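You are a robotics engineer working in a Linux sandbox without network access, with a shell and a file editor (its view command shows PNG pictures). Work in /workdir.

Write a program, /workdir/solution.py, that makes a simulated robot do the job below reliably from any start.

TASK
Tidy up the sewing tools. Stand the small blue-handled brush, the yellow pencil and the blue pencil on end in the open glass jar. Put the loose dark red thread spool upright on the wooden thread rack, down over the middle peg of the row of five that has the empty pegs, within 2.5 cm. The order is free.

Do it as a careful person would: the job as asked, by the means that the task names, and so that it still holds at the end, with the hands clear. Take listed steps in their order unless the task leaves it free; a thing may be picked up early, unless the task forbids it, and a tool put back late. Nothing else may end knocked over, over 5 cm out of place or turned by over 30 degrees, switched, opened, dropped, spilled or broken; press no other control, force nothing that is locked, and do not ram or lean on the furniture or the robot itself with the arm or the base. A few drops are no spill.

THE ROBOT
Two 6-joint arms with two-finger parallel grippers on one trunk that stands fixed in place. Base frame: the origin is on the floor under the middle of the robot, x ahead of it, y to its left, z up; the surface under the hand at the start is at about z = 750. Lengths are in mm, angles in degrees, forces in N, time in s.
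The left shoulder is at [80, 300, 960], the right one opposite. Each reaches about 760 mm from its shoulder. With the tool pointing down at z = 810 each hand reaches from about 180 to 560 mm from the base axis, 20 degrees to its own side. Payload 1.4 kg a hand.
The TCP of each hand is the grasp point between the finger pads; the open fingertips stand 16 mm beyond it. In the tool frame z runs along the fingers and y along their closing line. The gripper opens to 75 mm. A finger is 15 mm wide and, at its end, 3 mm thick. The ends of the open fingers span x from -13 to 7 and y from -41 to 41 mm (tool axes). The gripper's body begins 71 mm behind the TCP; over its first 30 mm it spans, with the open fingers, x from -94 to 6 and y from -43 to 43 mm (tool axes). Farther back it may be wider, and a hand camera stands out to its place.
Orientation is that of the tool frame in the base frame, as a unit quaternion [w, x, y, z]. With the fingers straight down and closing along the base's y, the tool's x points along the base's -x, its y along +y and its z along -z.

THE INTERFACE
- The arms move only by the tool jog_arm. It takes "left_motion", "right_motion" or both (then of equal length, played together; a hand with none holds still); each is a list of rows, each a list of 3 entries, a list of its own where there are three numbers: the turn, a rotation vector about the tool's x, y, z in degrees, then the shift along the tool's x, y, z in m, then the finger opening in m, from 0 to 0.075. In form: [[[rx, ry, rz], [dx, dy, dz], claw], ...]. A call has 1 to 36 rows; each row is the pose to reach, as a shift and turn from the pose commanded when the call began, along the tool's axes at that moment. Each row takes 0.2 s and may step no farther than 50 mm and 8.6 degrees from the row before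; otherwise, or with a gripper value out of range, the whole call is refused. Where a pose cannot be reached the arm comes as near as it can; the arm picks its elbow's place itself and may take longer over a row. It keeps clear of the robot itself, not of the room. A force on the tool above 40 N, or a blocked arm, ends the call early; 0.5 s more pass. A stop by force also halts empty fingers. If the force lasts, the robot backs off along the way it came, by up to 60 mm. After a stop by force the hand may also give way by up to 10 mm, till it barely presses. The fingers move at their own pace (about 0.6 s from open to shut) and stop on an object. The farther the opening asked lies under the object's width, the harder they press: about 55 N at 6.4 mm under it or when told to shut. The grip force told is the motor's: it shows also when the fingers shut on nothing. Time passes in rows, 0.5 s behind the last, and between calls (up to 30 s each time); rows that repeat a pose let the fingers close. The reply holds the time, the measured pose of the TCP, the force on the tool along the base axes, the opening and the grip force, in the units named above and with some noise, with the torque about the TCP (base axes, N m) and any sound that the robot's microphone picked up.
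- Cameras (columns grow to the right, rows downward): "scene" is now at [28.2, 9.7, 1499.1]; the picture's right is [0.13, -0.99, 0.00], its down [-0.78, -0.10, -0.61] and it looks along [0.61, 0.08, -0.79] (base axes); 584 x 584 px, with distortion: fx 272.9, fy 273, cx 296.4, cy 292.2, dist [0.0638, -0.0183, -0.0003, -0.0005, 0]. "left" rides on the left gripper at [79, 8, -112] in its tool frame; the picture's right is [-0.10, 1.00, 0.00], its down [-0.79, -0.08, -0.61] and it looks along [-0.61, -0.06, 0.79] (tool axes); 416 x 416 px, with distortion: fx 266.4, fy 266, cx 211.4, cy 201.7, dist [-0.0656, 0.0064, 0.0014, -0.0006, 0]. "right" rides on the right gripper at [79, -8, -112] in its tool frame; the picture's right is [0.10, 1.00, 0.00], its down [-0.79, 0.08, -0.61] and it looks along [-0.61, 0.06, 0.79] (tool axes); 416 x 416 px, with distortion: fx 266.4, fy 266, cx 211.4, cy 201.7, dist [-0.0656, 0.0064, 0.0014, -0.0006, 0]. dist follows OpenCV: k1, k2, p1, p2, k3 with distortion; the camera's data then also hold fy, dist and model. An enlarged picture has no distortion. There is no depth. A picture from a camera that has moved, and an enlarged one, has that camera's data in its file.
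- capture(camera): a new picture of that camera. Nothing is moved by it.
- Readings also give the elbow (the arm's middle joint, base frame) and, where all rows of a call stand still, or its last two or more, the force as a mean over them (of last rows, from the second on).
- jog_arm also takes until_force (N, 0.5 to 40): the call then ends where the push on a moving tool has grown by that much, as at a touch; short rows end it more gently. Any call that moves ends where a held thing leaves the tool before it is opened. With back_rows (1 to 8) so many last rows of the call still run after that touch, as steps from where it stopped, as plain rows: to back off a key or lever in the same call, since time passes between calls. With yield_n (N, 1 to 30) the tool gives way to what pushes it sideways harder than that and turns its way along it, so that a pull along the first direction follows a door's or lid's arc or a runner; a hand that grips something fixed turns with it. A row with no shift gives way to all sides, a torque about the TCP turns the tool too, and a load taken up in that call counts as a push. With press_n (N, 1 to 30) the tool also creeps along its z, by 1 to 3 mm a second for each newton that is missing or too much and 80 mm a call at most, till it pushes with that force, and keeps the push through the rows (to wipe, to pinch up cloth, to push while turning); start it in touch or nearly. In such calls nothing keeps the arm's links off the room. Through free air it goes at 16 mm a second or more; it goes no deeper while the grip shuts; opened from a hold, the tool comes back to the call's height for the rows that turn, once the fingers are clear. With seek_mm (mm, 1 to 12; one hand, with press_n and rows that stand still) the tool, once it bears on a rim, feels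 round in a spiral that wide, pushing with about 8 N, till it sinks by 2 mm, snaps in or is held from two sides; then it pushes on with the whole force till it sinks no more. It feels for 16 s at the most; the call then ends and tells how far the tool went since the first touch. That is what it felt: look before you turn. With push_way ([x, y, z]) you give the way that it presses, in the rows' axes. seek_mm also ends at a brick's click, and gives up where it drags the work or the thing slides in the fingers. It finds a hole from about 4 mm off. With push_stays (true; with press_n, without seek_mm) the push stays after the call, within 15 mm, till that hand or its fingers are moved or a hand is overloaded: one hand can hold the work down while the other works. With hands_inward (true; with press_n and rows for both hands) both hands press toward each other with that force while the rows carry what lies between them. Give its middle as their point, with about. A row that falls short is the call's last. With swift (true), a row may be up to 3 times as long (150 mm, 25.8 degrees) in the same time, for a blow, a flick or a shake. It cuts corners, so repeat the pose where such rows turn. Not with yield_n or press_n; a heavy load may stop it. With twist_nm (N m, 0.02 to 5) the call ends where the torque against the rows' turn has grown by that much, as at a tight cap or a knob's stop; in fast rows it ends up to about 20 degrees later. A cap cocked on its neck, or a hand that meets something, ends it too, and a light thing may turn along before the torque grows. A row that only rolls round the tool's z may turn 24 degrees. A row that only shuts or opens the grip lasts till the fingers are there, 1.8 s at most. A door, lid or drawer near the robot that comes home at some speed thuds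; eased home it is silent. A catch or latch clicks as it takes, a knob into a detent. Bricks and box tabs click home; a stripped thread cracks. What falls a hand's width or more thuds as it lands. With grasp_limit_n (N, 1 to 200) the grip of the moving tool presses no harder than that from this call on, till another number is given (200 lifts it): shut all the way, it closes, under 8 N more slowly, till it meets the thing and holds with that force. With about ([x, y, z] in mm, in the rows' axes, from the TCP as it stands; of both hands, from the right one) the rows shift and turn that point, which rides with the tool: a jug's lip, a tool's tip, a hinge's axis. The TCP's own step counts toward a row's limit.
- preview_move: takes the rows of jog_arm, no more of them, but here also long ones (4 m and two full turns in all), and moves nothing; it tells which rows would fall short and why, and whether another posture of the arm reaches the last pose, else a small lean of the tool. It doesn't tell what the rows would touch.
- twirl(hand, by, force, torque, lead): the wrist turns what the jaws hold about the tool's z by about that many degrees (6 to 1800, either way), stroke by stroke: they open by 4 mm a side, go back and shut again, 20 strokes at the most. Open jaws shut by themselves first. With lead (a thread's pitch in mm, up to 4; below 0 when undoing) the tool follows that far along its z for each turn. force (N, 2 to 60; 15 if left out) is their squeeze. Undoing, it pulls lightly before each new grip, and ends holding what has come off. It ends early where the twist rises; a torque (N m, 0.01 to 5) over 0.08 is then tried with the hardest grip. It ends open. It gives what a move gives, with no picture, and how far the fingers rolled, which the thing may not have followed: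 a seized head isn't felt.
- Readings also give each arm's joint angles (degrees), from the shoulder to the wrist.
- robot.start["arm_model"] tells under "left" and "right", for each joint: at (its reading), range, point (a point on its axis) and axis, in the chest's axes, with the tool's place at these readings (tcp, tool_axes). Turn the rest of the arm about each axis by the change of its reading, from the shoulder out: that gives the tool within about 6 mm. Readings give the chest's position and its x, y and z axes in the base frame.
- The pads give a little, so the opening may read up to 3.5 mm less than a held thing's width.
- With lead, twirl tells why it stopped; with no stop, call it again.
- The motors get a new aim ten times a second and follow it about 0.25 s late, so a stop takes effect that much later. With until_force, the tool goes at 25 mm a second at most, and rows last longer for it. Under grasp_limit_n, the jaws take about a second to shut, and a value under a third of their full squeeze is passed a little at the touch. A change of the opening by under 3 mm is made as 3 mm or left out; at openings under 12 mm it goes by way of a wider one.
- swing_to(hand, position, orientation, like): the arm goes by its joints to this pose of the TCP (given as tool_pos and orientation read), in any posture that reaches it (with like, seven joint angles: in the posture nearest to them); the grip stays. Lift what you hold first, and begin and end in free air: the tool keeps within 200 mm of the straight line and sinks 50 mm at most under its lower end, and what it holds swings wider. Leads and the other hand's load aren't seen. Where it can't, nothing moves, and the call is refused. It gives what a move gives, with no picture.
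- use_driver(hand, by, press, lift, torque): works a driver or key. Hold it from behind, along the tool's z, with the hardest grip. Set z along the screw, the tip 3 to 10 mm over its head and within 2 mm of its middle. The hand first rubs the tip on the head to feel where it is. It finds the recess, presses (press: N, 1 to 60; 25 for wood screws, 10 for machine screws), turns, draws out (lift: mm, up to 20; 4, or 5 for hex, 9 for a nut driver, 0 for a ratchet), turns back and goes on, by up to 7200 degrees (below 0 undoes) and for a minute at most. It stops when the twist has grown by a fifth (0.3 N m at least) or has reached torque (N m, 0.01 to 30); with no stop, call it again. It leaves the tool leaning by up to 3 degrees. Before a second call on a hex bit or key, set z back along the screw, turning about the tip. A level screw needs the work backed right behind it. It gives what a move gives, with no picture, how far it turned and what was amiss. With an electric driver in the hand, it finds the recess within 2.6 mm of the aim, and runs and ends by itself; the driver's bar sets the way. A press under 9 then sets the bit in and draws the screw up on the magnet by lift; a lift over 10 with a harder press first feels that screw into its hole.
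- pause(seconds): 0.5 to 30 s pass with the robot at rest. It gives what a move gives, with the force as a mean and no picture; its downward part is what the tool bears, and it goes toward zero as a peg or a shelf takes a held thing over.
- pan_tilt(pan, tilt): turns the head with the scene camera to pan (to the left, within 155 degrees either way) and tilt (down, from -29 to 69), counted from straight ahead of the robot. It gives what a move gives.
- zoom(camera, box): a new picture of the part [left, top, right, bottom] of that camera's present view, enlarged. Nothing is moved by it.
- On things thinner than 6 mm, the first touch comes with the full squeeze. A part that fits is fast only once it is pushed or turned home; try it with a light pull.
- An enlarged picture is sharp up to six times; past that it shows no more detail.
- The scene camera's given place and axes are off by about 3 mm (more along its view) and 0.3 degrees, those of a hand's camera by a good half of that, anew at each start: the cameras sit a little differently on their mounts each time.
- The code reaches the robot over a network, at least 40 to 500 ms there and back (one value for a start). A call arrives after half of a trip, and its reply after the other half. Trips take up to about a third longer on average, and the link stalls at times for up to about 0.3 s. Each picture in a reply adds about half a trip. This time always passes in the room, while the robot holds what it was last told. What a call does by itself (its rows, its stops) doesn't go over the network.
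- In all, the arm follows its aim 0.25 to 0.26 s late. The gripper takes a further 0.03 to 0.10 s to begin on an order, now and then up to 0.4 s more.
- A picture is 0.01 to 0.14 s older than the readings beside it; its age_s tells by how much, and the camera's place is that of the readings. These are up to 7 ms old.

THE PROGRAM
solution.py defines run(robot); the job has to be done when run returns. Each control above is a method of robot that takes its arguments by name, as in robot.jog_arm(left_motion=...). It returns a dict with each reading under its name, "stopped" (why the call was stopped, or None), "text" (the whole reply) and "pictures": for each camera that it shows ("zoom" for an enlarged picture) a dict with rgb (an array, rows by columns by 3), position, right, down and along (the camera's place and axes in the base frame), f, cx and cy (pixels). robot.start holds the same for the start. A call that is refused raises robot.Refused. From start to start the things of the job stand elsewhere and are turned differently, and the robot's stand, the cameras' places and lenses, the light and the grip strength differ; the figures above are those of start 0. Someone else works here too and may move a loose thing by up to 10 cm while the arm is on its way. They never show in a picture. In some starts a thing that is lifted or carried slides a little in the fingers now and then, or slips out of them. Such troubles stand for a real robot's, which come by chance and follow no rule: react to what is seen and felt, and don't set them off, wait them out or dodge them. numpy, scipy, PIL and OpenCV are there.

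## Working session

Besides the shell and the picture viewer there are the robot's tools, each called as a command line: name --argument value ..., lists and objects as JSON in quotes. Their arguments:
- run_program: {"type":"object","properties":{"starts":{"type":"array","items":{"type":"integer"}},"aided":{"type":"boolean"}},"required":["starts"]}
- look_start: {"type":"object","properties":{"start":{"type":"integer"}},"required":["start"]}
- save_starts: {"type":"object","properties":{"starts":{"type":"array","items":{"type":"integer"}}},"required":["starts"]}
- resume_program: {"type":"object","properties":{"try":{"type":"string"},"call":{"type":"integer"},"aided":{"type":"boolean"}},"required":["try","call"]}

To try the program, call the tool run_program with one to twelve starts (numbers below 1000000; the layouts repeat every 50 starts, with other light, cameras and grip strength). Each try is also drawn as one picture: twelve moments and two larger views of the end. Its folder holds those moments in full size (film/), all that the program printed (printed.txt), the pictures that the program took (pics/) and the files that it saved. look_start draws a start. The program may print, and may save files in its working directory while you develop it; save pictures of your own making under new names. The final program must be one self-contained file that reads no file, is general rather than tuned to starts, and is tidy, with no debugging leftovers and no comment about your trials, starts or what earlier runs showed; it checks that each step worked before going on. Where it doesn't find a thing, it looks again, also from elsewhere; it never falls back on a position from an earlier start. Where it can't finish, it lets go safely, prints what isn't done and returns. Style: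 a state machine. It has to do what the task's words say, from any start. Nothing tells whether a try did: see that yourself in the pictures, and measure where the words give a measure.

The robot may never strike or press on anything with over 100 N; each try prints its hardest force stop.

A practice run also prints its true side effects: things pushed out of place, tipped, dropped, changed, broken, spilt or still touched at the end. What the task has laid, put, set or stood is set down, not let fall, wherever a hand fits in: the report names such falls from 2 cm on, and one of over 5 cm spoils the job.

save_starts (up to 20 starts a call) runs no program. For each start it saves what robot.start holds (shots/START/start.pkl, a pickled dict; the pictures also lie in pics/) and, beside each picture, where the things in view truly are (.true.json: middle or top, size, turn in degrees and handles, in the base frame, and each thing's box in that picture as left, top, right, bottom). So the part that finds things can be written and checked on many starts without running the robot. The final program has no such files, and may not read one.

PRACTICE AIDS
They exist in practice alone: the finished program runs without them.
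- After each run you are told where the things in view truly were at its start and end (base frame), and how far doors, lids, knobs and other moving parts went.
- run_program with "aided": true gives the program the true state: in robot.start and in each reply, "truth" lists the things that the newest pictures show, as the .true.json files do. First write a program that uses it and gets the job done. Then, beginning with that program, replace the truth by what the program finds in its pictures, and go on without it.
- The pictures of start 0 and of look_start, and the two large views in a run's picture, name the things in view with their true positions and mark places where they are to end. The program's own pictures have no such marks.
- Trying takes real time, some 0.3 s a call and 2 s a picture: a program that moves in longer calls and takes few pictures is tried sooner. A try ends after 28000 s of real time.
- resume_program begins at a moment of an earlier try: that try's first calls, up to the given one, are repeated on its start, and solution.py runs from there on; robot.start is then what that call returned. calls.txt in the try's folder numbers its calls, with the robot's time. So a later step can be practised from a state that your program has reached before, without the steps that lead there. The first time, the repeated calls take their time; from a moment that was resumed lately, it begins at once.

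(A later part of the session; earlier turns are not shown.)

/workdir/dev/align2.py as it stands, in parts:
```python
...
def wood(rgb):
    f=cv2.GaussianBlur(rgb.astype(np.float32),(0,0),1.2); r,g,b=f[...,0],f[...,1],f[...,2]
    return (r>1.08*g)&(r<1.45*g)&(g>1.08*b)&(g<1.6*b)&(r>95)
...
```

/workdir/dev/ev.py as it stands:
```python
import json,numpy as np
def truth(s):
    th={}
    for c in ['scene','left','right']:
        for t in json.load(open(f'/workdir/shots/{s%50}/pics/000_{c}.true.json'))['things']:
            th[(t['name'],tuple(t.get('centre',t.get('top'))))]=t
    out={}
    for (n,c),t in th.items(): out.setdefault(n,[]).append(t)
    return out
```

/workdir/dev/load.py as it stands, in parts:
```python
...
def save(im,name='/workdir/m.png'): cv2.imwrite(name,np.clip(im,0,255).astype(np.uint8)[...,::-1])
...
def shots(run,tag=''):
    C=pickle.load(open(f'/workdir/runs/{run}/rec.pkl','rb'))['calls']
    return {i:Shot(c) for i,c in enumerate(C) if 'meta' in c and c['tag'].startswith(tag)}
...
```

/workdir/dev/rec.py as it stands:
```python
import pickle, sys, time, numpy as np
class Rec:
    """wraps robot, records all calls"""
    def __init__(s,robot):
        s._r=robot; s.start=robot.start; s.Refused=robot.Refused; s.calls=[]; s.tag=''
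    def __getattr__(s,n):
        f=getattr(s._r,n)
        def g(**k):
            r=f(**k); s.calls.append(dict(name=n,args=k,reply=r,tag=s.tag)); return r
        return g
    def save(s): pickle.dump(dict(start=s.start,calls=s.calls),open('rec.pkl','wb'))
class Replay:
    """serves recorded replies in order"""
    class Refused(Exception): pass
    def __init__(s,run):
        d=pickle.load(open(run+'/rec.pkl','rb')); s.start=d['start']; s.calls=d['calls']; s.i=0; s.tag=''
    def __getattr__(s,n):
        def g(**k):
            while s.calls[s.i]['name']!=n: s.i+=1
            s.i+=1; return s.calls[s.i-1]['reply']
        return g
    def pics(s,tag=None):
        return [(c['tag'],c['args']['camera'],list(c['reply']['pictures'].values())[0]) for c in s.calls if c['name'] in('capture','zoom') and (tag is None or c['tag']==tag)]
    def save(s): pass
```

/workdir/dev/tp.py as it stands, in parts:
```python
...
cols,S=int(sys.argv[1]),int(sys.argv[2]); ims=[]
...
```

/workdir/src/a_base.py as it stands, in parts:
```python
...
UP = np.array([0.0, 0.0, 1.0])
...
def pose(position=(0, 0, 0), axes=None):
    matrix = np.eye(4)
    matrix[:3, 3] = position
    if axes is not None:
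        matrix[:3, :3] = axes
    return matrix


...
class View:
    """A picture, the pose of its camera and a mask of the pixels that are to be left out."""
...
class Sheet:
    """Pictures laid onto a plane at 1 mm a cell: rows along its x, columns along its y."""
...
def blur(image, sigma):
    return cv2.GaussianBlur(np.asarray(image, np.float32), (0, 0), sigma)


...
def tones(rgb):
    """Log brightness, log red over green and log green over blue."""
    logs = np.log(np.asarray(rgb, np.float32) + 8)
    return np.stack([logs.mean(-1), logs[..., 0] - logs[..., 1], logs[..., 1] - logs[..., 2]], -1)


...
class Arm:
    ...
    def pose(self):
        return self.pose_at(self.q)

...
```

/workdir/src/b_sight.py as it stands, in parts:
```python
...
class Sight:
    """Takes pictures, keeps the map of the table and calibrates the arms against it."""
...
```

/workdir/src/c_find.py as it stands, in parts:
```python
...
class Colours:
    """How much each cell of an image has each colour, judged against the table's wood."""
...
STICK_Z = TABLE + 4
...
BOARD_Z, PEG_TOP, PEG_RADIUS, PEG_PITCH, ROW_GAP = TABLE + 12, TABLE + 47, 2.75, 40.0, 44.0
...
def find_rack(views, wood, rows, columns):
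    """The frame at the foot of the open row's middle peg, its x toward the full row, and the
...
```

```bash
cd /workdir; cat src/c_find.py
```

```text
# ---------------------------------------------------------------------------- finding things

def ramp(value, low, high):
    return np.clip((value - low) / (high - low), 0, 1).astype(np.float32)


class Colours:
    """How much each cell of an image has each colour, judged against the table's wood."""

    def __init__(self, rgb, wood):
        light, red, green = np.moveaxis(tones(blur(rgb, 0.7)) - wood, -1, 0)
        red_level = light + (2 * red + green) / 3
        self.blue = ramp(-red - green, 0.52, 0.8) * ramp(0.35 * red - green, 0.03, 0.15) * ramp(-red, 0.15, 0.3)
        self.glare = ramp(light, 0.12, 0.35) * ramp(-red, 0.03, 0.12)
        self.yellow = ramp(green - red, 0.4, 0.7) * ramp(light, -0.9, -0.6)
        self.gold = ramp(green - red, 0.1, 0.5)
        self.orange = ramp(green, 0.15, 0.3) * ramp(red, 0.03, 0.12) * ramp(light, -0.4, -0.2)
        self.pink = ramp(red - green, 0.15, 0.3) * ramp(red_level, -0.2, 0.1)
        self.dark_red = ramp(red, 0.45, 0.7) * ramp(-red_level, -0.55, -0.35)
        self.white = ramp(light, 0.1, 0.35) * ramp(-abs(red + 0.12), -0.3, -0.2) * ramp(-green, -0.1, 0.0)
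        self.black = ramp(-light, 0.5, 0.9)
        self.light = light


@dataclass(frozen=True)
class Kind:
    """A thing to tidy. A stick has a painted part and a marked end, measured from its butt."""
    name: str
    length: float
    width: float
    press: float = 0.0
    paint: str = ""
    painted: tuple = ()
    mark: str = ""
    marked: tuple = ()


BRUSH = Kind("brush", 102, 10, 4, "blue", (0, 75), "black", (84, 100))
YELLOW_PENCIL = Kind("yellow pencil", 172, 8, 4, "yellow", (22, 157), "pink", (1, 9))
BLUE_PENCIL = Kind("blue pencil", 172, 8, 4, "blue", (22, 157), "pink", (1, 9))
SPOOL = Kind("spool", 56, 29)
STICKS = (BRUSH, YELLOW_PENCIL, BLUE_PENCIL)
STICK_Z = TABLE + 4

JAR_RADIUS, JAR_MOUTH, JAR_FLOOR, JAR_TOP = 36.0, 24.0, TABLE + 4, TABLE + 93
RING_RADIUS, RING_Z = 28.5, TABLE + 76

SPOOL_RADIUS, SPOOL_LENGTH, THREAD_RADIUS, FLANGE = 14.1, 56.0, 13.25, 4.4
BOARD_Z, PEG_TOP, PEG_RADIUS, PEG_PITCH, ROW_GAP = TABLE + 12, TABLE + 47, 2.75, 40.0, 44.0
PEGS = np.array([(x, k * PEG_PITCH, 0) for x in (0, ROW_GAP) for k in range(-2, 3)])


@dataclass
class Rod:
    """A cylinder or tube: one end, the way to the other, and its size."""
    end: np.ndarray
    way: np.ndarray
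    length: float
    radius: float
    bore: float = -math.inf

    def at(self, distance):
        return self.end + np.multiply.outer(distance, self.way)

    @property
    def middle(self):
        return self.at(self.length / 2)

    def moved(self, matrix):
        return Rod(carry(matrix, self.end), matrix[:3, :3] @ self.way, self.length, self.radius)

    def reversed(self):
        return Rod(self.at(self.length), -self.way, self.length, self.radius)

    def distance(self, points):
        """How far points lie outside the cylinder; below zero inside it."""
        offset = points - self.end
        along = offset @ self.way
        out = np.sqrt(np.maximum((offset * offset).sum(-1) - along * along, 0))
        radial = np.maximum(out - self.radius, self.bore - out)
        axial = np.abs(along - self.length / 2) - self.length / 2
        return np.where((radial > 0) & (axial > 0), np.hypot(radial, axial), np.maximum(radial, axial))

    def skin(self):
        """Points on the cylinder's surface."""
        side = unit(np.cross(self.way, np.eye(3)[np.abs(self.way).argmin()]))
        ring = circle(self.radius, 8)[:, :2] @ [side, np.cross(self.way, side)]
        return (self.at(np.arange(0, self.length + 1, self.length / round(self.length / 7)))[:, None] + ring).reshape(-1, 3)

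    def apart(self, other):
        """How far the ends of two rods are from each other, whichever way round they lie."""
        return min(max(np.linalg.norm(self.end - rod.end),
                       np.linalg.norm(self.at(self.length) - rod.at(rod.length)))
                   for rod in (other, other.reversed()))


def main_line(points):
    middle = points.mean(0)
    return middle, np.linalg.eigh(np.cov((points - middle).T))[1][:, 1]


def thin_lines(mask):
    """Straight thin streaks in a mask, the fullest first."""
    wide = cv2.morphologyEx(mask.astype(np.uint8), cv2.MORPH_OPEN, disc(8)) > 0
    points = np.argwhere(mask & ~wide).astype(float)

    def on(line):
        offset = points - line[0]
        return (abs(offset @ [-line[1][1], line[1][0]]) < 5.5) & (abs(offset @ line[1]) < 120)

    for _ in range(8):
        if len(points) < 60:
            return
        patches = [points[np.linalg.norm(points - seed, axis=1) < 25]
                   for seed in points[::max(1, len(points) // 60)]]
        lines = [main_line(patch) for patch in patches if len(patch) > 20]
        if not lines:
            return
        line = max(lines, key=lambda candidate: on(candidate).sum())
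        for _ in range(3):
            if on(line).sum() > 10:
                line = main_line(points[on(line)])
        yield line
        points = points[~on(line)]


def find_stick(sheet, wood, kind, expected=None):
    """The stick of that kind that lies in the sheet's plane, from its butt, or None.

    With an expected place, a part of the stick is enough, provided it lies near that place.
    """
    colours = Colours(sheet.rgb, wood)
    seen = shrink(sheet.seen, 2)
    paint, mark = getattr(colours, kind.paint) * seen, getattr(colours, kind.mark) * seen
    along, across = np.arange(-220, 221), np.arange(-11, 12)
    core, flank = abs(across) <= 3, abs(across) >= 9
    place = np.arange(-25, kind.length + 25)
    body = (place >= kind.painted[0]) & (place < kind.painted[1])
    cap = (place >= kind.marked[0]) & (place < kind.marked[1])
    best, best_score = None, 0.0
    seeds = paint if expected is None else np.maximum(paint, colours.glare * seen)
    for middle, axis in thin_lines(seeds > 0.5):
        for way in (axis, -axis):
            points = sheet.place(middle + along[:, None, None] * way
                                 + across[None, :, None] * [-way[1], way[0]])
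            visible = sheet.at(seen, points)[:, core].mean(1) > 0.6
            strip = sheet.at(paint, points)
            beside = strip[:, flank].mean(1)
            painted = np.clip(np.sort(strip[:, core], 1)[:, -3:].mean(1) - beside, 0, 1)
            glare = sheet.at(colours.glare, points)[:, core].max(1)
            marked = sheet.at(mark, points)[:, core].mean(1)

            def total(values, part):
                return np.correlate(values * visible, part.astype(float), "valid")

            shown = total(np.ones(len(along)), body)
            score = (total(np.maximum(painted, 0.7 * glare) - 0.45, body) - total(painted, ~body)
                     + 2 * total(marked - 0.3, cap))
            good = score > 0.28 * shown
            butts = sheet.place(middle + (along[:len(score), None] - place[0]) * way)
            direction = sheet.plane[:3, :2] @ way
            if expected is None:
                good &= shown > 0.6 * body.sum()
            else:
                off = np.linalg.norm(butts + direction * kind.length / 2 - expected.middle, axis=1)
                good &= (shown >= 20) & (off < 60) & (direction @ expected.way > 0.6)
                score = score - 0.05 * off
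            score = score * good
            if score.max() > best_score:
                best_score = score.max()
                best = Rod(butts[score.argmax()], direction, kind.length, kind.width / 2)
    return best


def find_held_stick(view, wood, kind, tool, held):
    """A held stick in the tool frame, as a view from the side shows it, or None.

    Its distance from the camera follows from its having to pass between the fingertips.
    """
    plane = tool @ pose(held.middle, turn([math.pi / 2, 0, 0]))
    rod = find_stick(Sheet([view], plane, (-150, 151), (-150, 151)), wood, kind, held.moved(tool))
    if rod is None:
        return None
    rod = rod.moved(inverse(tool))
    pinch = held.at((UP * FINGER_TIP - held.end) @ held.way)
    sight_line = unit(rod.middle - carry(inverse(tool), view.eye))
    across = np.cross(rod.way, [0, 1, 0])
    slope = sight_line @ across
    depth = (pinch - rod.end) @ across * slope / (slope ** 2 + 0.05)
    return rod.moved(pose(sight_line * np.clip(depth, -15, 15)))


def find_standing(looks, kind, jar):
    """The stick of that kind that stands in the jar, as (view, wood) pairs show it, or None."""
    def spots(radius, z):
        grid = np.array([(x, y, 0.0) for x in range(-30, 31, 3) for y in range(-30, 31, 3)])
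        return level(jar, z) + grid[np.linalg.norm(grid, axis=1) <= radius]

    def paint(view, wood):
        scale = view.focal[0] / np.linalg.norm(jar - view.eye)
        painted = getattr(Colours(view.rgb, wood), kind.paint) * (view.cover == 0)
        thin = cv2.morphologyEx(painted, cv2.MORPH_TOPHAT, disc(round(12 * scale)))
        return np.pad(blur(thin, 1.2 * scale)[1:-1, 1:-1], 1)

    feet, mouths = spots(JAR_RADIUS - 5, JAR_FLOOR + 2), spots(JAR_MOUTH, JAR_TOP)
    ways = unit(mouths[:, None] - feet)
    along = np.linspace(*kind.painted, 17)[1:-1]
    paints = [(view, paint(view, wood)) for view, wood in looks]
    samples = np.array([[[view.sample(view.project(feet + distance * ways), image) for distance in distances]
                         for view, image in paints] for distances in (along, kind.length - along[::-1])])
    scores = samples.sum((1, 2))
    flipped, i, j = np.unravel_index(scores.argmax(), scores.shape)
    found = samples[flipped, :, :, i, j].max(0)
    print("   standing", kind.name, flipped, samples[flipped, :, :, i, j].mean(1) * 100, found.mean(), found[-5:].mean())
    if found.mean() < 0.35 or found[-5:].mean() < 0.25:
        return None
    rod = Rod(feet[j], ways[i, j], kind.length, kind.width / 2)
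    return rod.reversed() if flipped else rod


def band(inner, outer, size):
    """A kernel that averages over a ring."""
    radius = np.hypot(*np.mgrid[-size:size + 1, -size:size + 1])
    kernel = ramp(radius, inner - 0.5, inner + 0.5) - ramp(radius, outer - 0.5, outer + 0.5)
    return kernel / kernel.sum()


def peaks(sheet, score, least, spacing):
    """The sheet's local best points that score at least so much, the best first."""
    found = []
    top = (score >= cv2.dilate(score, disc(spacing))) & (score > least) & shrink(sheet.seen, 2)
    for i, j in sorted(np.argwhere(top[1:-1, 1:-1]) + 1, key=lambda cell: -score[tuple(cell)]):
        s = score[i - 1:i + 2, j - 1:j + 2]
        fine = [0.5 * (b - a) / max(2 * m - a - b, 1e-6) for a, m, b in (s[:, 1], s[1])]
        found.append(sheet.place(np.add([i, j], fine)))
    return found


def find_jar(sheet, wood):
    """The middle of the gold ring round the jar's neck, in a sheet at the ring's height."""
    gold = Colours(sheet.rgb, wood).gold * sheet.seen
    thin = cv2.morphologyEx(gold, cv2.MORPH_TOPHAT, disc(4))
    ring = band(RING_RADIUS - 1.5, RING_RADIUS + 1.5, int(RING_RADIUS) + 3)
    found = peaks(sheet, cv2.filter2D(ramp(thin, 0.1, 0.5), -1, ring), 0.4, 20)
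    return level(found[0], TABLE) if found else None


def spool_tops(sheet, wood):
    """White discs of a spool's size with a dark hole, in a sheet at their height."""
    colours = Colours(sheet.rgb, wood)
    rim, outside = (cv2.filter2D(colours.white, -1, band(*ring, 20)) for ring in ((12, 14), (16, 18)))
    face, hole = (cv2.filter2D(colours.light, -1, band(*ring, 20)) for ring in ((5, 13), (-1, 3)))
    return peaks(sheet, (rim - 0.7 * outside) * ramp(face - hole, 0.15, 0.6), 0.4, 8)


def find_rack(views, wood, rows, columns):
    """The frame at the foot of the open row's middle peg, its x toward the full row, and the
    places in that frame of the pegs that bear a spool. None where it isn't seen."""
    tops = np.array(spool_tops(Sheet(views, pose(UP * (BOARD_Z + SPOOL_LENGTH)), rows, columns), wood))
    board = Sheet(views, pose(UP * BOARD_Z), rows, columns)
    orange = Colours(board.rgb, wood).orange
    steps = np.arange(-2, 3)[:, None] * PEG_PITCH
    best, best_score = None, 0.5
    for a, b in itertools.permutations(tops, 2):
        if abs(np.linalg.norm(b - a) - 4 * PEG_PITCH) > 6:
            continue
        gaps = np.linalg.norm(((a + b) / 2 + steps * unit(b - a))[:, None] - tops, axis=-1)
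        if (gaps.min(1) < 4).sum() < 4:
            continue
        back = np.cross(unit(b - a), UP)
        frame = pose(level((a + b) / 2 - ROW_GAP * back, BOARD_Z), turn(UP * bearing(back)))
        strip = np.array([(x, y, 0) for x in (-19, -16, -10) for y in range(-90, 91, 5)])
        score = board.at(orange, carry(frame, strip)).mean()
        if score > best_score:
            best, best_score = frame, score
    if best is None:
        return None
    seen = carry(inverse(best), tops) * [1, 1, 0]
    return best, [peg for peg in PEGS if peg[0] > 0 or np.linalg.norm(seen - peg, axis=1).min() < 6]


def spool_skin(spool, eye):
    """Points of a spool that face the eye: on the thread, and on the white end."""
    toward = eye - spool.middle
    side = unit(np.cross(spool.way, toward))
    front = np.cross(side, spool.way)
    angles = np.linspace(-1.2, 1.2, 7)[:, None]
    thread = (spool.at(np.linspace(FLANGE + 2, SPOOL_LENGTH - FLANGE - 3, 8))[:, None]
              + THREAD_RADIUS * (np.cos(angles) * front + np.sin(angles) * side))
    face = spool.at(SPOOL_LENGTH * (toward @ spool.way > 0))
    rings = np.vstack([circle(r, 12) for r in (7.0, SPOOL_RADIUS - 1.5)])
    return thread.reshape(-1, 3), face + rings[:, :1] * front + rings[:, 1:2] * side


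def find_spool(sheet, wood, eye, world):
    """The dark red spool, standing or lying on the table or the rack's board, or None."""
    colours = Colours(sheet.rgb, wood)
    red, white = blur(colours.dark_red * sheet.seen, 1.5), blur(colours.white * sheet.seen, 1.5)

    def best_shift(guess, reach, step):
        steps = np.arange(-reach, reach + 0.1, step)
        shifts = np.array([(x, y, 0) for x in steps for y in steps])
        thread, face = (meet_level(eye, skin + shifts[:, None] - eye, sheet.plane[2, 3])
                        for skin in spool_skin(guess, eye))
        score = sheet.at(red, thread).mean(1) + sheet.at(white - red, face).mean(1)
        for other in world.racked_spools():
            score *= np.linalg.norm((guess.middle + shifts - other.end)[:, :2], axis=1) > 22
        return score.max(), guess.moved(pose(shifts[score.argmax()]))

    _, _, stats, middles = cv2.connectedComponentsWithStats((red > 0.5).astype(np.uint8))
    guesses = [(SPOOL_LENGTH / 2, UP)] + [(SPOOL_RADIUS, heading(a * DEG)) for a in range(0, 180, 6)]
    found = []
    for middle in middles[1:][stats[1:, cv2.CC_STAT_AREA] > 250]:
        ray = sheet.place(middle[::-1]) - eye
        for (height, way), floor in itertools.product(guesses, (TABLE, BOARD_Z)):
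            guess = Rod(meet_level(eye, ray, floor + height) - way * SPOOL_LENGTH / 2, way,
                        SPOOL_LENGTH, SPOOL_RADIUS)
            score, spool = best_shift(best_shift(guess, 21, 3)[1], 2, 0.5)
            if world.floor(spool.middle) == floor:
                found.append((score, spool))
    score, spool = max(found, key=lambda pair: pair[0], default=(0, None))
    print("   spool score", score)
    return spool if score > 1.15 else None


def arc(middle, way, radius, eye, near):
    """Points along the near or far half of a circle, and the ways in which it runs there."""
    side = unit(np.cross(way, eye - middle))
    front = np.cross(side, way) * (1 if near else -1)
    angles = np.linspace(-1.15, 1.15, 13)[:, None]
    return (middle + radius * (np.cos(angles) * front + np.sin(angles) * side),
            np.cos(angles) * side - np.sin(angles) * front)


def thread_outline(spool, eye):
    """The border of a spool's thread as the eye sees it: points, their ways and an inner point."""
    if (eye - spool.middle) @ spool.way < 0:
        spool = spool.reversed()
    pieces = [arc(spool.at(FLANGE), spool.way, THREAD_RADIUS, eye, True),
              arc(spool.at(SPOOL_LENGTH - FLANGE), spool.way, SPOOL_RADIUS, eye, True)]
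    side = unit(np.cross(spool.way, eye - spool.middle))
    front = np.cross(side, spool.way)
    sine = THREAD_RADIUS / ((eye - spool.middle) @ front)
    for sign in (-1, 1):
        line = spool.at(np.linspace(6, 44, 13)) + THREAD_RADIUS * (sine * front + sign * math.sqrt(1 - sine ** 2) * side)
        pieces.append((line, np.tile(spool.way, (len(line), 1))))
    points, ways = (np.vstack(column) for column in zip(*pieces))
    return points, ways, np.tile(spool.middle + THREAD_RADIUS * front, (len(points), 1))


def tops_outline(tops, eye):
    """The borders of the white ends of standing spools: points, their ways and inner points."""
    pieces = [(*arc(top - UP * FLANGE * near, UP, SPOOL_RADIUS, eye, near), np.tile(top, (13, 1)))
              for top in tops for near in (False, True)]
    return tuple(np.vstack(column) for column in zip(*pieces))


def fit_outline(view, image, outline, start, spread, step):
    """Fit x so that outline(x) runs where the image falls off outward by about step.

    Gives x and the share of the visible outline that lies on such an edge.
    """
    x, agreeing = np.array(start, float), 0.0
    for reach in (9.0, 5.0, 3.0, 2.0):
        points, ways, inner = outline(x)
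        pixels = view.project(points)
        normals = unit(view.project(points + ways) - pixels) @ [[0, 1], [-1, 0]]
        normals *= np.sign(((pixels - view.project(inner)) * normals).sum(1, keepdims=True))
        offsets = np.arange(-reach - 1, reach + 1.01, 0.25)
        probes = pixels[:, None] + offsets[:, None] * normals[:, None]
        profile = view.sample(probes, image)
        fall = np.maximum(profile[:, :-8] - profile[:, 8:], 0)
        crest = np.maximum(fall - 0.75 * fall.max(1, keepdims=True), 0) + 1e-9
        crest *= abs(offsets[4:-4] - offsets[4:-4][fall.argmax(1), None]) <= 1.5
        edges = pixels + normals * (crest @ offsets[4:-4] / crest.sum(1))[:, None]
        visible = view.shows(probes).all(1)
        used = visible & (fall.max(1) > step / 3)
        if used.sum() < 15:
            return x, 0.0

        def residual(trial):
            return ((view.project(outline(trial)[0]) - edges) * normals).sum(1)[used]

        x, _ = robust_fit(residual, x, np.zeros(len(x)), np.diag(np.square(spread)), (reach / 2, reach / 4, 0.5))
        agreeing = (abs(residual(x)) < 1).sum() / visible.sum()
    return x, agreeing


def fit_rack(view, rack, pegs):
    """The rack's frame made exact by the white ends of the spools on these pegs, or None."""
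    tops = np.array(pegs) + UP * SPOOL_LENGTH

    def frame(x):
        return rack @ pose(x[:3], turn(UP * x[3]))

    white = blur(np.log(view.rgb.min(-1) + 30), 0.6)
    x, agreeing = fit_outline(view, white, lambda x: tops_outline(carry(frame(x), tops), view.eye),
                              np.zeros(4), [4, 4, 3, DEG], 0.3)
    print("   rack fit", x, round(agreeing, 2))
    return frame(x) if agreeing > 0.6 else None


def fit_held_spool(view, tool, held):
    """The spool in the tool frame, made exact by the outline of its thread, or None."""
    def moved(x):
        return held.moved(pose(x[:3], turn([x[4], x[3], 0])))

    def outline(x):
        return thread_outline(moved(x).moved(tool), view.eye)

    def contrast(x):
        points, _, inner = outline(x)
        pixels, inner = view.project(points), view.project(inner)
        inward = 4 * unit(inner - pixels)
        return np.mean(view.sample([pixels + inward], red) - view.sample([pixels - inward], red))

    rgb = blur(view.rgb, 0.8)
    red = np.clip((rgb[..., 0] - rgb[..., 1]) / (rgb[..., 0] + 12), 0.2, 0.6)
    slides = itertools.product(range(-9, 10, 3), [0], range(-9, 10, 3), np.arange(-24, 25, 6) * DEG, [0])
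    start = max(slides, key=lambda x: contrast(x) - 0.002 * math.hypot(x[0], x[2], 40 * x[3]))
    x, agreeing = fit_outline(View(view.picture, view.pose), red, outline, start, [3, 3, 3, 5 * DEG, DEG], 0.25)
    print("   held fit", x[:3], x[3:] / DEG, round(agreeing, 2))
    return moved(x) if agreeing > 0.6 else None
```

```bash
cd /workdir; cut -c1-200 runs/012_start1/out.txt | grep -v "insert \[" | head -120; cat dev/wrap.py dev/load.py dev/tp.py
```

```text
[0] prepare brush
[32] look brush
   spool score 1.6756256
   seen {'brus': [371, -58, 754], 'yell': [551, -291, 754], 'blue': [537, -90, 754], 'spoo': [506, 259, 778]} jar [ 664.7 -228.1  750. ] others 1 pegs 6 done []
[40] select brush
[40] approach brush right [407.8 -83.5 765.5] (-34, -15) o34 
[41] confirm brush
   confirm None Rod([328.4 -29.4 754. ] [ 82.6 -56.4   0. ])
Setback in confirm: the brush isn't seen where it was
[42] recover brush
[43] look brush
   spool score 1.6700177
   seen {'brus': [417, -16, 754], 'yell': [551, -291, 754], 'blue': [537, -91, 754], 'spoo': [506, 259, 778]} jar [ 664.7 -228.4  750. ] others 1 pegs 6 done []
[52] select brush
[52] approach brush right [378.7   8.7 765.5] (148, -15) o34 
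[54] confirm brush
   confirm Rod([373.2  11.5 754. ] [ 84.4 -53.6   0. ]) Rod([373.7  11.8 754. ] [ 84.4 -53.7   0. ])
[55] grasp brush
   down [ 1.7  2.3 -3.5] 3.8 [-4.4, -3.5, 7.6]
   gripped 9.1
[59] show brush
   show 8.8 Rod([-8.  6. 10.] [94.4  0.  32.9]) Rod([-9.4 -0.   9.4] [96.5 -0.  26.2])
[62] insert brush
   goal [ 656.3 -231.7  855.4] Rod([ 656.9 -224.8  757. ] [ 7.9  3.7 99.6])
[67] release brush
  (no grain match)
[71] look brush
   standing brush 1 [89.  79.5] 0.98388225 0.99674416
   spool score 1.6792102
   seen {'brus': [673, -224, 805], 'yell': [552, -292, 754], 'blue': [537, -91, 754], 'spoo': [506, 259, 778]} jar [ 665.5 -228.6  750. ] others 1 pegs 6 done ['brus']
[81] select brush
[81] approach yellow pencil right [ 551.6 -259.5  765.5] (90, -15) o32 
[83] confirm yellow pencil
   confirm Rod([ 552.5 -375.2  754. ] [ -0.2 100.    0. ]) Rod([ 552.6 -377.6  754. ] [ -0.9 100.    0. ])
[84] grasp yellow pencil
   down [ 1.2  0.2 -2.9] 3.1 [-0.2, 0.4, 4.0]
   gripped 6.0
[88] show yellow pencil
   show 5.7 Rod([110.    6.3  43.5] [-96.3  -0.  -26.9]) Rod([110.5   0.   42. ] [-96.5  -0.  -26.2])
[90] insert yellow pencil
   goal [ 657.9 -239.2  875. ] Rod([ 647.7 -237.   757. ] [15.7  7.3 98.5])
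[95] release yellow pencil
  (no grain match)
[99] look yellow pencil
   standing yellow pencil 0 [97.7 97.7] 0.9885358 0.99720776
   standing brush 1 [89.4 91.2] 0.9944813 0.9999467
   spool score 1.676049
   seen {'brus': [673, -221, 805], 'yell': [682, -228, 833], 'blue': [538, -91, 754], 'spoo': [507, 259, 778]} jar [ 665.8 -228.8  750. ] others 1 pegs 6 done ['yell', 'brus']
[109] select yellow pencil
[109] approach spool left [506.6 259.1 790. ] (0, 25) o59 
[110] confirm spool
   spool score 1.5687823
   confirm Rod([507.3 261.  750. ] [  0.   0. 100.]) Rod([506.6 259.1 750. ] [  0.   0. 100.])
[111] grasp spool
   down [ 1.4 -0.2  0.1] -0.7 [0.0, 0.9, 0.9]
   gripped 27.8
[115] aim spool
   held fit [-0.8 -0.  -0.3] [-0.2  0. ] 0.83
   rack fit [-0.8  1.6  1.8  0. ] 0.9
   aim [-1.  -1.5 16.6] [ 0.2  0.2 57. ]
   held fit [ 0.3  0.  -0.8] [-0.6 -0.1] 0.73
   rack fit [ 0.5  0.7 -0.2  0. ] 0.92
   aim [-2.9 -0.6  8. ] [-0.1 -0.1 57. ]
   held fit [ 0.3  0.  -0.1] [-0.2 -0.1] 0.81
   rack fit [ 0.5  0.1 -0.2 -0. ] 0.93
   aim [-3.9  0.1  2. ] [ 0.4 -0.5 57. ]
   held fit [ 0.1 -0.1 -0.2] [-0.1 -0.1] 0.83
   rack fit [ 0.  -0.3 -0.  -0. ] 0.94
   aim [-2.1 -0.2  3.2] [ 0.3 -0.5 57. ]
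   held fit [ 0.  -0.   0.2] [0.1 0.1] 0.79
   rack fit [-0.1  0.1  0.2 -0. ] 0.93
   aim [ 1.7 -1.5  4.9] [-0.4 -0.1 57. ]
   held fit [ 0.   0.3 -1. ] [-0.4 -0. ] 0.79
   rack fit [-0.2 -0.   0.2 -0. ] 0.92
   aim [-0.2 -0.2  4.8] [-0.4 -0.3 57. ]
[127] thread spool
   thread [-0.8  0.6 -1.6] [0.4, 0.5, 2.3]
   thread [-1.   0.4 -0.9] [0.4, 0.2, 1.9]
   thread [-0.2 -0.1  1.3] [0.2, 0.2, 1.8]
[130] release spool
[132] look spool
   standing yellow pencil 0 [97.7 95.8] 0.98262906 0.99692315
   standing brush 1 [89.5 89.2] 0.98350257 0.99995977
   spool score 1.6965077
   seen {'brus': [674, -220, 805], 'yell': [683, -227, 833], 'blue': [538, -89, 754], 'spoo': [504, 121, 790]} jar [ 666.6 -227.6  750. ] others 1 pegs 6 done ['spoo', 'yell', 'brus']
[142] select spool
[142] finish blue pencil
Not done: blue pencil
sys.path.insert(0,'/workdir/dev')
from rec import *
import traceback
np.set_printoptions(precision=1,suppress=True,linewidth=200)
Rod.__repr__=lambda r:f"Rod({r.end} {r.way*100})"
def _ang(T):
    f=np.cross(T[:3,1],UP); return round(bearing(f)/DEG), round(math.atan2(T[:3,2]@f,-T[2,2])/DEG)
def _trace(name):
    f=getattr(Job,name)
    @functools.wraps(f)
    def g(self):
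        self.robot.tag=name+':'+(self.kind.name if self.kind else '')
        print(f"[{len(self.robot.calls)}] {name} {self.kind.name if self.kind else ''}"+(f" {self.arm.side} {self.pickup.down[:3,3]} {_ang(self.pickup.down)} o{self.pickup.opening} {'REST '+str(self.rest.down[:3,3]) if self.rest else ''}" if name in('approach',) else ''))
        sys.stdout.flush()
        n=f(self)
        if name in('look','search'): print('   seen',{k.name[:4]:(r.middle.round().astype(int).tolist() if r else None) for k,r in self.world.things.items()},'jar',self.world.jar,'others',len(self.world.other_spools),'pegs',len(self.world.full_pegs),'done',[k.name[:4] for k in self.done])
        return n
    setattr(Job,name,g)
for _n in 'prepare calibrate look search select approach confirm grasp lay_down show aim insert thread release recover finish'.split():
    if hasattr(Job,_n): _trace(_n)
def run(robot):
    if not isinstance(robot,Replay): sys.stdout=open('out.txt','w'); robot=Rec(robot)
    try: globals().get('main',lambda r:Job(r).run())(robot)
    except Exception: traceback.print_exc(file=sys.stdout); raise
    finally: robot.save(); sys.stdout.flush()
# remember the calibrated pose of every view and the job's beliefs for offline work
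_hand=Sight.hand
def _h(self,arm):
    v,ok=_hand(self,arm); self.robot.calls[-1]['meta']=dict(pose=v.pose,ok=ok,tool=arm.pose,opening=arm.opening,wood=dict(self.wood),**_beliefs()); 
    if not ok: print('  (no grain match)')
    return v,ok
Sight.hand=_h
_scene=Sight.scene
def _s(self,*a,**k):
    v=_scene(self,*a,**k); j=_JOB[0]; self.robot.calls[-1]['meta']=dict(pose=v.pose,tool=j.arm and j.arm.pose,opening=j.arm and j.arm.opening,wood=dict(self.wood),**_beliefs()); return v
Sight.scene=_s
_JOB=[]; _init=Job.__init__
def _i(self,robot): _init(self,robot); _JOB[:]=[self]
Job.__init__=_i
def _beliefs():
    j=_JOB[0]; t=lambda r:r and (r.end.copy(),r.way.copy(),r.length,r.radius)
    return dict(full_pegs=j.world.full_pegs,rack=j.world.rack,jar=j.world.jar,held=t(j.held),things={k.name:t(r) for k,r in j.world.things.items()},spools=[t(r) for r in j.world.racked_spools()],kind=j.kind and j.kind.name)
import sys,glob,pickle,time; sys.path.insert(0,'/workdir/dev')
exec('\n'.join(open(f).read() for f in sorted(glob.glob('/workdir/src/*.py'))))
from rec import *
from ev import *
np.set_printoptions(precision=2,suppress=True,linewidth=200)
def save(im,name='/workdir/m.png'): cv2.imwrite(name,np.clip(im,0,255).astype(np.uint8)[...,::-1])
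class Shot:
    """a recorded picture with what the job believed then"""
    def __init__(s,c):
        s.__dict__.update(c['meta']); s.tag=c['tag']; s.camera=c['args']['camera']; s.view=View(list(c['reply']['pictures'].values())[0],s.pose); s.truth=c['reply'].get('truth')
        R=lambda t:t and Rod(*t); s.held=R(s.held); s.things={k:R(t) for k,t in s.things.items()}; s.spools=[R(t) for t in s.spools]
        s.arm=type('A',(),dict(pose=s.tool,opening=s.opening,side=s.camera))
def shots(run,tag=''):
    C=pickle.load(open(f'/workdir/runs/{run}/rec.pkl','rb'))['calls']
    return {i:Shot(c) for i,c in enumerate(C) if 'meta' in c and c['tag'].startswith(tag)}
KINDS={k.name:k for k in (*STICKS,SPOOL)}
# tp.py cols size run:idx,idx ... or run:tagprefix  -> montage of recorded pictures
import sys,pickle,cv2,numpy as np,glob
cols,S=int(sys.argv[1]),int(sys.argv[2]); ims=[]
for a in sys.argv[3:]:
    run,sel=a.split(':',1); C=pickle.load(open(f'/workdir/runs/{run}/rec.pkl','rb'))['calls']
    P=[(i,c) for i,c in enumerate(C) if c['name'] in('capture','zoom')]
    for x in sel.split(','):
        for i,c in P:
            if (x.isdigit() and i==int(x)) or (not x.isdigit() and c['tag'].startswith(x)):
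                im=np.array(list(c['reply']['pictures'].values())[0]['rgb'])[...,::-1]; s=S/max(im.shape[:2])
                im=cv2.resize(im,None,fx=s,fy=s,interpolation=cv2.INTER_AREA if s<1 else cv2.INTER_CUBIC); o=np.zeros((S,S,3),np.uint8); o[:im.shape[0],:im.shape[1]]=im[:S,:S]
                cv2.putText(o,f"{run[-8:]} {i} {c['tag']}",(3,12),0,.4,(0,255,255),1); ims.append(o)
while len(ims)%cols: ims.append(np.zeros((S,S,3),np.uint8))
cv2.imwrite('/workdir/m.png',np.vstack([np.hstack(ims[i:i+cols]) for i in range(0,len(ims),cols)]))
```

```bash
cd /workdir; cat > dev/t_sheet.py <<'E'
exec(open('/workdir/dev/load.py').read())
run=sys.argv[1]; i0=int(sys.argv[2]); S=shots(run)
ids=[i for i in sorted(S) if i>=i0 and S[i].camera=='scene'][:8]
sh=Sheet([S[i].view for i in ids],pose(UP*STICK_Z),Sight.MAP_ROWS,Sight.MAP_COLUMNS)
save(sh.rgb[::-1,::-1])
print(ids)
E
python3 dev/t_sheet.py 012_start0 79; cp m.png m0.png; python3 dev/t_sheet.py 012_start1 132; cp m.png m1.png
```

```text
[80, 81, 82, 83, 84, 85, 86, 87]
[133, 134, 135, 136, 137, 138, 139, 140]
```

View /workdir/m0.png

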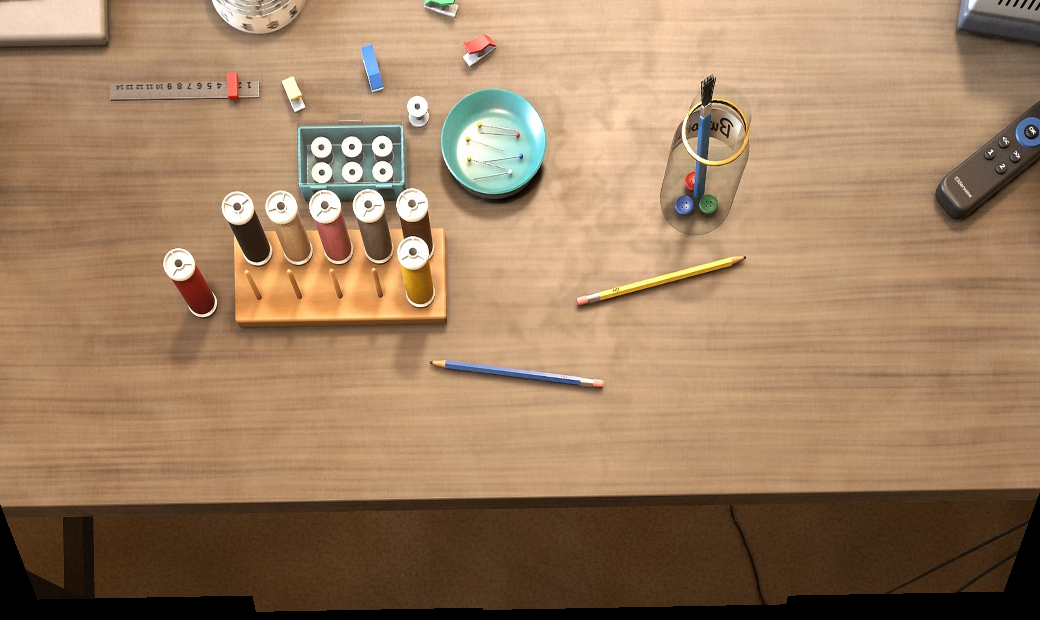

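View /workdir/m1.png

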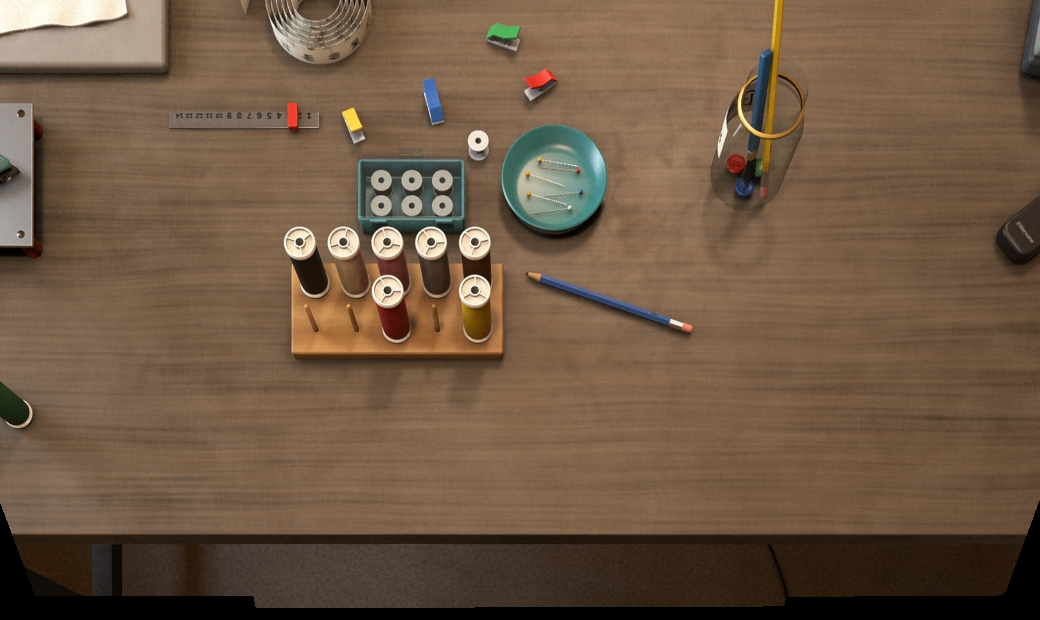

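```bash
cd /workdir; ls -la dev; cat dev/t_find.py dev/ev.py; cat dev/t_plan.py; ls runs | tr '\n' ' '; cat dev/rec.py
```

```text
total 90776
drwxr-xr-x 3 agent agent     4096 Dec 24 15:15 .
drwxr-xr-x 8 agent agent     4096 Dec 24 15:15 ..
drwxr-xr-x 2 agent agent     4096 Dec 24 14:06 __pycache__
-rw-r--r-- 1 agent agent     1283 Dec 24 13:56 align.py
-rw-r--r-- 1 agent agent     3238 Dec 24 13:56 align2.py
-rwxr-xr-x 1 agent agent      258 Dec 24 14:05 build.sh
-rw-r--r-- 1 agent agent     1729 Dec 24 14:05 collect.py
-rw-r--r-- 1 agent agent     1969 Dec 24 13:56 errmodel.py
-rw-r--r-- 1 agent agent      334 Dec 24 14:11 ev.py
-rw-r--r-- 1 agent agent      782 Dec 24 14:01 findpose.py
-rw-r--r-- 1 agent agent     1578 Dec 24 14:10 fric.py
-rw-r--r-- 1 agent agent     1274 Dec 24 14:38 lag.py
-rw-r--r-- 1 agent agent     4192 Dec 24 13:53 lib.py
-rw-r--r-- 1 agent agent     1048 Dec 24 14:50 load.py
-rw-r--r-- 1 agent agent      447 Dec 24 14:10 maps.py
-rw-r--r-- 1 agent agent      627 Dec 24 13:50 mm.py
-rw-r--r-- 1 agent agent      644 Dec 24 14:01 poses.pkl
-rw-r--r-- 1 agent agent     1074 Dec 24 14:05 rec.py
-rw-r--r-- 1 agent agent    29001 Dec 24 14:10 sol_collect.py
-rw-r--r-- 1 agent agent     1292 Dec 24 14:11 strips.py
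-rw-r--r-- 1 agent agent     1519 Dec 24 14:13 t_find.py
-rw-r--r-- 1 agent agent      713 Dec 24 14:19 t_mask.py
-rw-r--r-- 1 agent agent     1180 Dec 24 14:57 t_peg.py
-rw-r--r-- 1 agent agent     1477 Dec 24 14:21 t_plan.py
-rw-r--r-- 1 agent agent      278 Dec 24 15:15 t_sheet.py
-rw-r--r-- 1 agent agent     1051 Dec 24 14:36 tp.py
-rw-r--r-- 1 agent agent 92804427 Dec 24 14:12 views.pkl
-rw-r--r-- 1 agent agent     2538 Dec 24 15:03 wrap.py
-rw-r--r-- 1 agent agent      508 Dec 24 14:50 x_spool.py
exec(open('/workdir/dev/load.py').read())
K=pickle.load(open('/workdir/dev/views.pkl','rb'))
for s,k in K.items():
    V=[View(*v) for v in k['V']]; w=k['wood']['scene']; T=truth(s); rc=(Sight.MAP_ROWS,Sight.MAP_COLUMNS); t=time.time()
    sh=Sheet(V,pose(UP*STICK_Z),*rc); out=[]
    for kind in STICKS:
        r=find_stick(sh,w,kind)
        if r is None: out.append(kind.name+' NONE'); continue
        t0=min(T['lint brush'] if kind is BRUSH else T['pencil'],key=lambda t:np.linalg.norm(t['centre']-r.middle))
        out.append(f"{(r.middle-t0['centre'])[:2].round()} {(bearing(r.way)/DEG-t0['yaw']+180)%360-180:.0f}")
    j=find_jar(Sheet(V,pose(UP*RING_Z),*rc),w); rk=find_rack(V,w,*rc); sp=find_spool(sh,w,V[0].eye)
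    print(s,out,'jar',None if j is None else (j-T['button jar'][0]['centre'])[:2].round(),'rack',None if rk is None else ((rk[:3,3]-T['free thread peg'][0]['top']).round(1),round(bearing(rk[:3,0])/DEG,1)),'spool',sp and (sp.end.round(),sp.way),'%.1fs'%(time.time()-t))
    # ring size / height from scene + hand views
    best=[]
    for z in range(824,842,2):
        shs=[Sheet.around(V,level(T['button jar'][0]['centre'],z),60)]+[Sheet.around([View(p,P)],level(T['button jar'][0]['centre'],z),60) for c,p,P in k['H'] if c=='right']
        G=[ramp(cv2.morphologyEx(Colours(x.rgb,w).gold*x.seen,cv2.MORPH_TOPHAT,disc(4)),.1,.5) for x in shs]
        for r in np.arange(27,34,.5): best.append((sum(cv2.filter2D(g,-1,band(r-1.5,r+1.5,38)) for g in G).max(),z,r))
    print('   ring',max(best))
import json,numpy as np
def truth(s):
    th={}
    for c in ['scene','left','right']:
        for t in json.load(open(f'/workdir/shots/{s%50}/pics/000_{c}.true.json'))['things']:
            th[(t['name'],tuple(t.get('centre',t.get('top'))))]=t
    out={}
    for (n,c),t in th.items(): out.setdefault(n,[]).append(t)
    return out
exec(open('/workdir/dev/load.py').read())
R=Replay('/workdir/runs/008_start1'); cal=Calibration(); A={s:Arm(R,s,cal) for s in('left','right')}
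class S: map_eye=pose([28,0,1499])
def world_of(s):
    T=truth(s); W=World(); W.jar=level(T['button jar'][0]['centre'],TABLE); W.rack=pose(T['free thread peg'][0]['top'])
    def rod(t,k): w=heading(t['yaw']*DEG); return Rod(np.array(t['centre'])-w*k.length/2,w,k.length,k.width/2)
    W.things[BRUSH]=rod(T['lint brush'][0],BRUSH)
    for t,k in zip(T['pencil'],(BLUE_PENCIL,YELLOW_PENCIL)): W.things[k]=rod(t,k)
    W.things[SPOOL]=Rod(level(W.rack[:3,3]+[2,140,0],TABLE),UP,56,14.5)
    W.spools=[Rod(carry(W.rack,[44,40*k,0]),UP,56,14.5) for k in range(-2,3)]+[Rod(carry(W.rack,[0,-80,0]),UP,56,14.5)]
    return W
def ang(T): 
    f=np.cross(T[:3,1],UP); return round(bearing(f)/DEG), round(math.atan2(T[:3,2]@f,-T[2,2])/DEG)
if __name__=='__main__':
  for s in range(30):
    W=world_of(s); P=Planner(W,S); out=[]; t=time.time()
    for k in list(W.things):
        a=A['left' if k is SPOOL else 'right']; rod=W.things[k]; m,v=P.direct(a,k,rod)
        if v is None: out.append('NONE'.ljust(34))
        else:
            held=rod.moved(inverse(v.down)); m2,g=P.delivery(a,k,held); ff=foot_first(held)
            out.append(f"{min(m,1):.1f} {'B' if ff is held else 'T'}{ang(v.down)} s{np.linalg.norm(ff.end):.0f} o{v.opening} {ang(g.down)}".ljust(34))
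        W.things[k]=None
    print(f'{s:2}',*out,'%.1fs'%(time.time()-t))
002_start1 004_start0 005_start0 005_start3 006_start0 007_start0 008_start1 008_start16 008_start29 008_start4 008_start5 008_start8 009_start1 009_start5 010_start1 010_start5 011_start1 011_start16 011_start3 011_start9 012_start0 012_start1 012_start16 012_start3 import pickle, sys, time, numpy as np
class Rec:
    """wraps robot, records all calls"""
    def __init__(s,robot):
        s._r=robot; s.start=robot.start; s.Refused=robot.Refused; s.calls=[]; s.tag=''
    def __getattr__(s,n):
        f=getattr(s._r,n)
        def g(**k):
            r=f(**k); s.calls.append(dict(name=n,args=k,reply=r,tag=s.tag)); return r
        return g
    def save(s): pickle.dump(dict(start=s.start,calls=s.calls),open('rec.pkl','wb'))
class Replay:
    """serves recorded replies in order"""
    class Refused(Exception): pass
    def __init__(s,run):
        d=pickle.load(open(run+'/rec.pkl','rb')); s.start=d['start']; s.calls=d['calls']; s.i=0; s.tag=''
    def __getattr__(s,n):
        def g(**k):
            while s.calls[s.i]['name']!=n: s.i+=1
            s.i+=1; return s.calls[s.i-1]['reply']
        return g
    def pics(s,tag=None):
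        return [(c['tag'],c['args']['camera'],list(c['reply']['pictures'].values())[0]) for c in s.calls if c['name'] in('capture','zoom') and (tag is None or c['tag']==tag)]
    def save(s): pass
```

```bash
cd /workdir; cat >> dev/load.py <<'E'
def surveys(pattern='0[1-9]*'):
    """(run, first call, shots) of every recorded survey"""
    import os
    for d in sorted(glob.glob('/workdir/runs/'+pattern)):
        run=os.path.basename(d)
        if not os.path.exists(d+'/rec.pkl'): continue
        try: S=shots(run,'look')
        except Exception as e: continue
        ids=sorted(S); i=0
        while i<len(ids):
            g=[k for k in range(ids[i],ids[i]+9) if k in S]
            if len(g)>=8: yield run,g[0],[S[k] for k in g]
            i+=max(len(g),1)
E
cat > dev/t_rack.py <<'E'
exec(open('/workdir/dev/load.py').read())
rc=(Sight.MAP_ROWS,Sight.MAP_COLUMNS)
K=pickle.load(open('/workdir/dev/views.pkl','rb'))
D=[(s,[View(*v) for v in k['V']],k['wood']['scene']) for s,k in K.items()]
last=None
for run,i,G in surveys('01[12]*'):
    if run!=last: D.append((int(run.split('start')[1]),[g.view for g in G[:8]],G[0].wood['scene']))
    last=run
ims=[]
for s,V,w in D:
    c=np.array(truth(s)['free thread peg'][0]['top']); sh=Sheet(V,pose([c[0],c[1],BOARD_Z]),(-50,50),(-120,120))
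    t=tones(blur(sh.rgb,.7))-w; strip=t[[31,34,40]][:,30:210].reshape(-1,3)
    print(s,np.percentile(strip,[10,50,90],axis=0).T.round(2).tolist(),Colours(sh.rgb,w).orange[[31,34,40]][:,30:210].mean().round(2),find_rack(V,w,*rc) is not None)
    ims.append(sh.rgb[::-1,::-1])
while len(ims)%4: ims.append(ims[0]*0)
save(np.vstack([np.hstack(ims[i:i+4]) for i in range(0,len(ims),4)]))
E
python3 dev/t_rack.py | sed 's/\(\.[0-9][0-9]\)[0-9]*/\1/g'; python3 dev/tp.py 4 400 012_start0:178,179,156,157,90,91,123
```

```text
1 [[-0.81, 0.01, 0.21], [0.13, 0.15, 0.23], [0.26, 0.29, 0.47]] 0.56 True
4 [[0.08, 0.23, 0.35], [0.1, 0.13, 0.17], [0.2, 0.24, 0.28]] 0.56 True
5 [[-0.02, 0.15, 0.26], [0.11, 0.14, 0.18], [0.23, 0.26, 0.31]] 0.73 True
8 [[-0.1, 0.02, 0.17], [0.14, 0.17, 0.19], [0.24, 0.27, 0.3]] 0.7 True
16 [[0.02, 0.2, 0.33], [0.09, 0.13, 0.16], [0.19, 0.25, 0.3]] 0.61 True
29 [[0.09, 0.25, 0.35], [0.09, 0.13, 0.16], [0.17, 0.24, 0.29]] 0.53 True
1 [[-0.74, 0.06, 0.2], [0.13, 0.15, 0.23], [0.25, 0.28, 0.47]] 0.52 True
16 [[-0.04, 0.2, 0.32], [0.1, 0.13, 0.17], [0.19, 0.24, 0.3]] 0.6 True
3 [[-0.77, -0.0, 0.26], [0.11, 0.15, 0.21], [0.23, 0.29, 0.46]] 0.45 True
9 [[-0.31, 0.03, 0.22], [0.09, 0.14, 0.2], [0.19, 0.25, 0.35]] 0.56 True
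0 [[-0.41, -0.04, 0.14], [0.08, 0.17, 0.19], [0.18, 0.28, 0.38]] 0.63 False
1 [[-0.73, 0.08, 0.2], [0.13, 0.14, 0.23], [0.24, 0.28, 0.47]] 0.5 True
16 [[-0.03, 0.2, 0.32], [0.1, 0.13, 0.16], [0.19, 0.24, 0.3]] 0.6 True
3 [[-0.77, 0.01, 0.26], [0.11, 0.15, 0.21], [0.22, 0.3, 0.46]] 0.45 True
```

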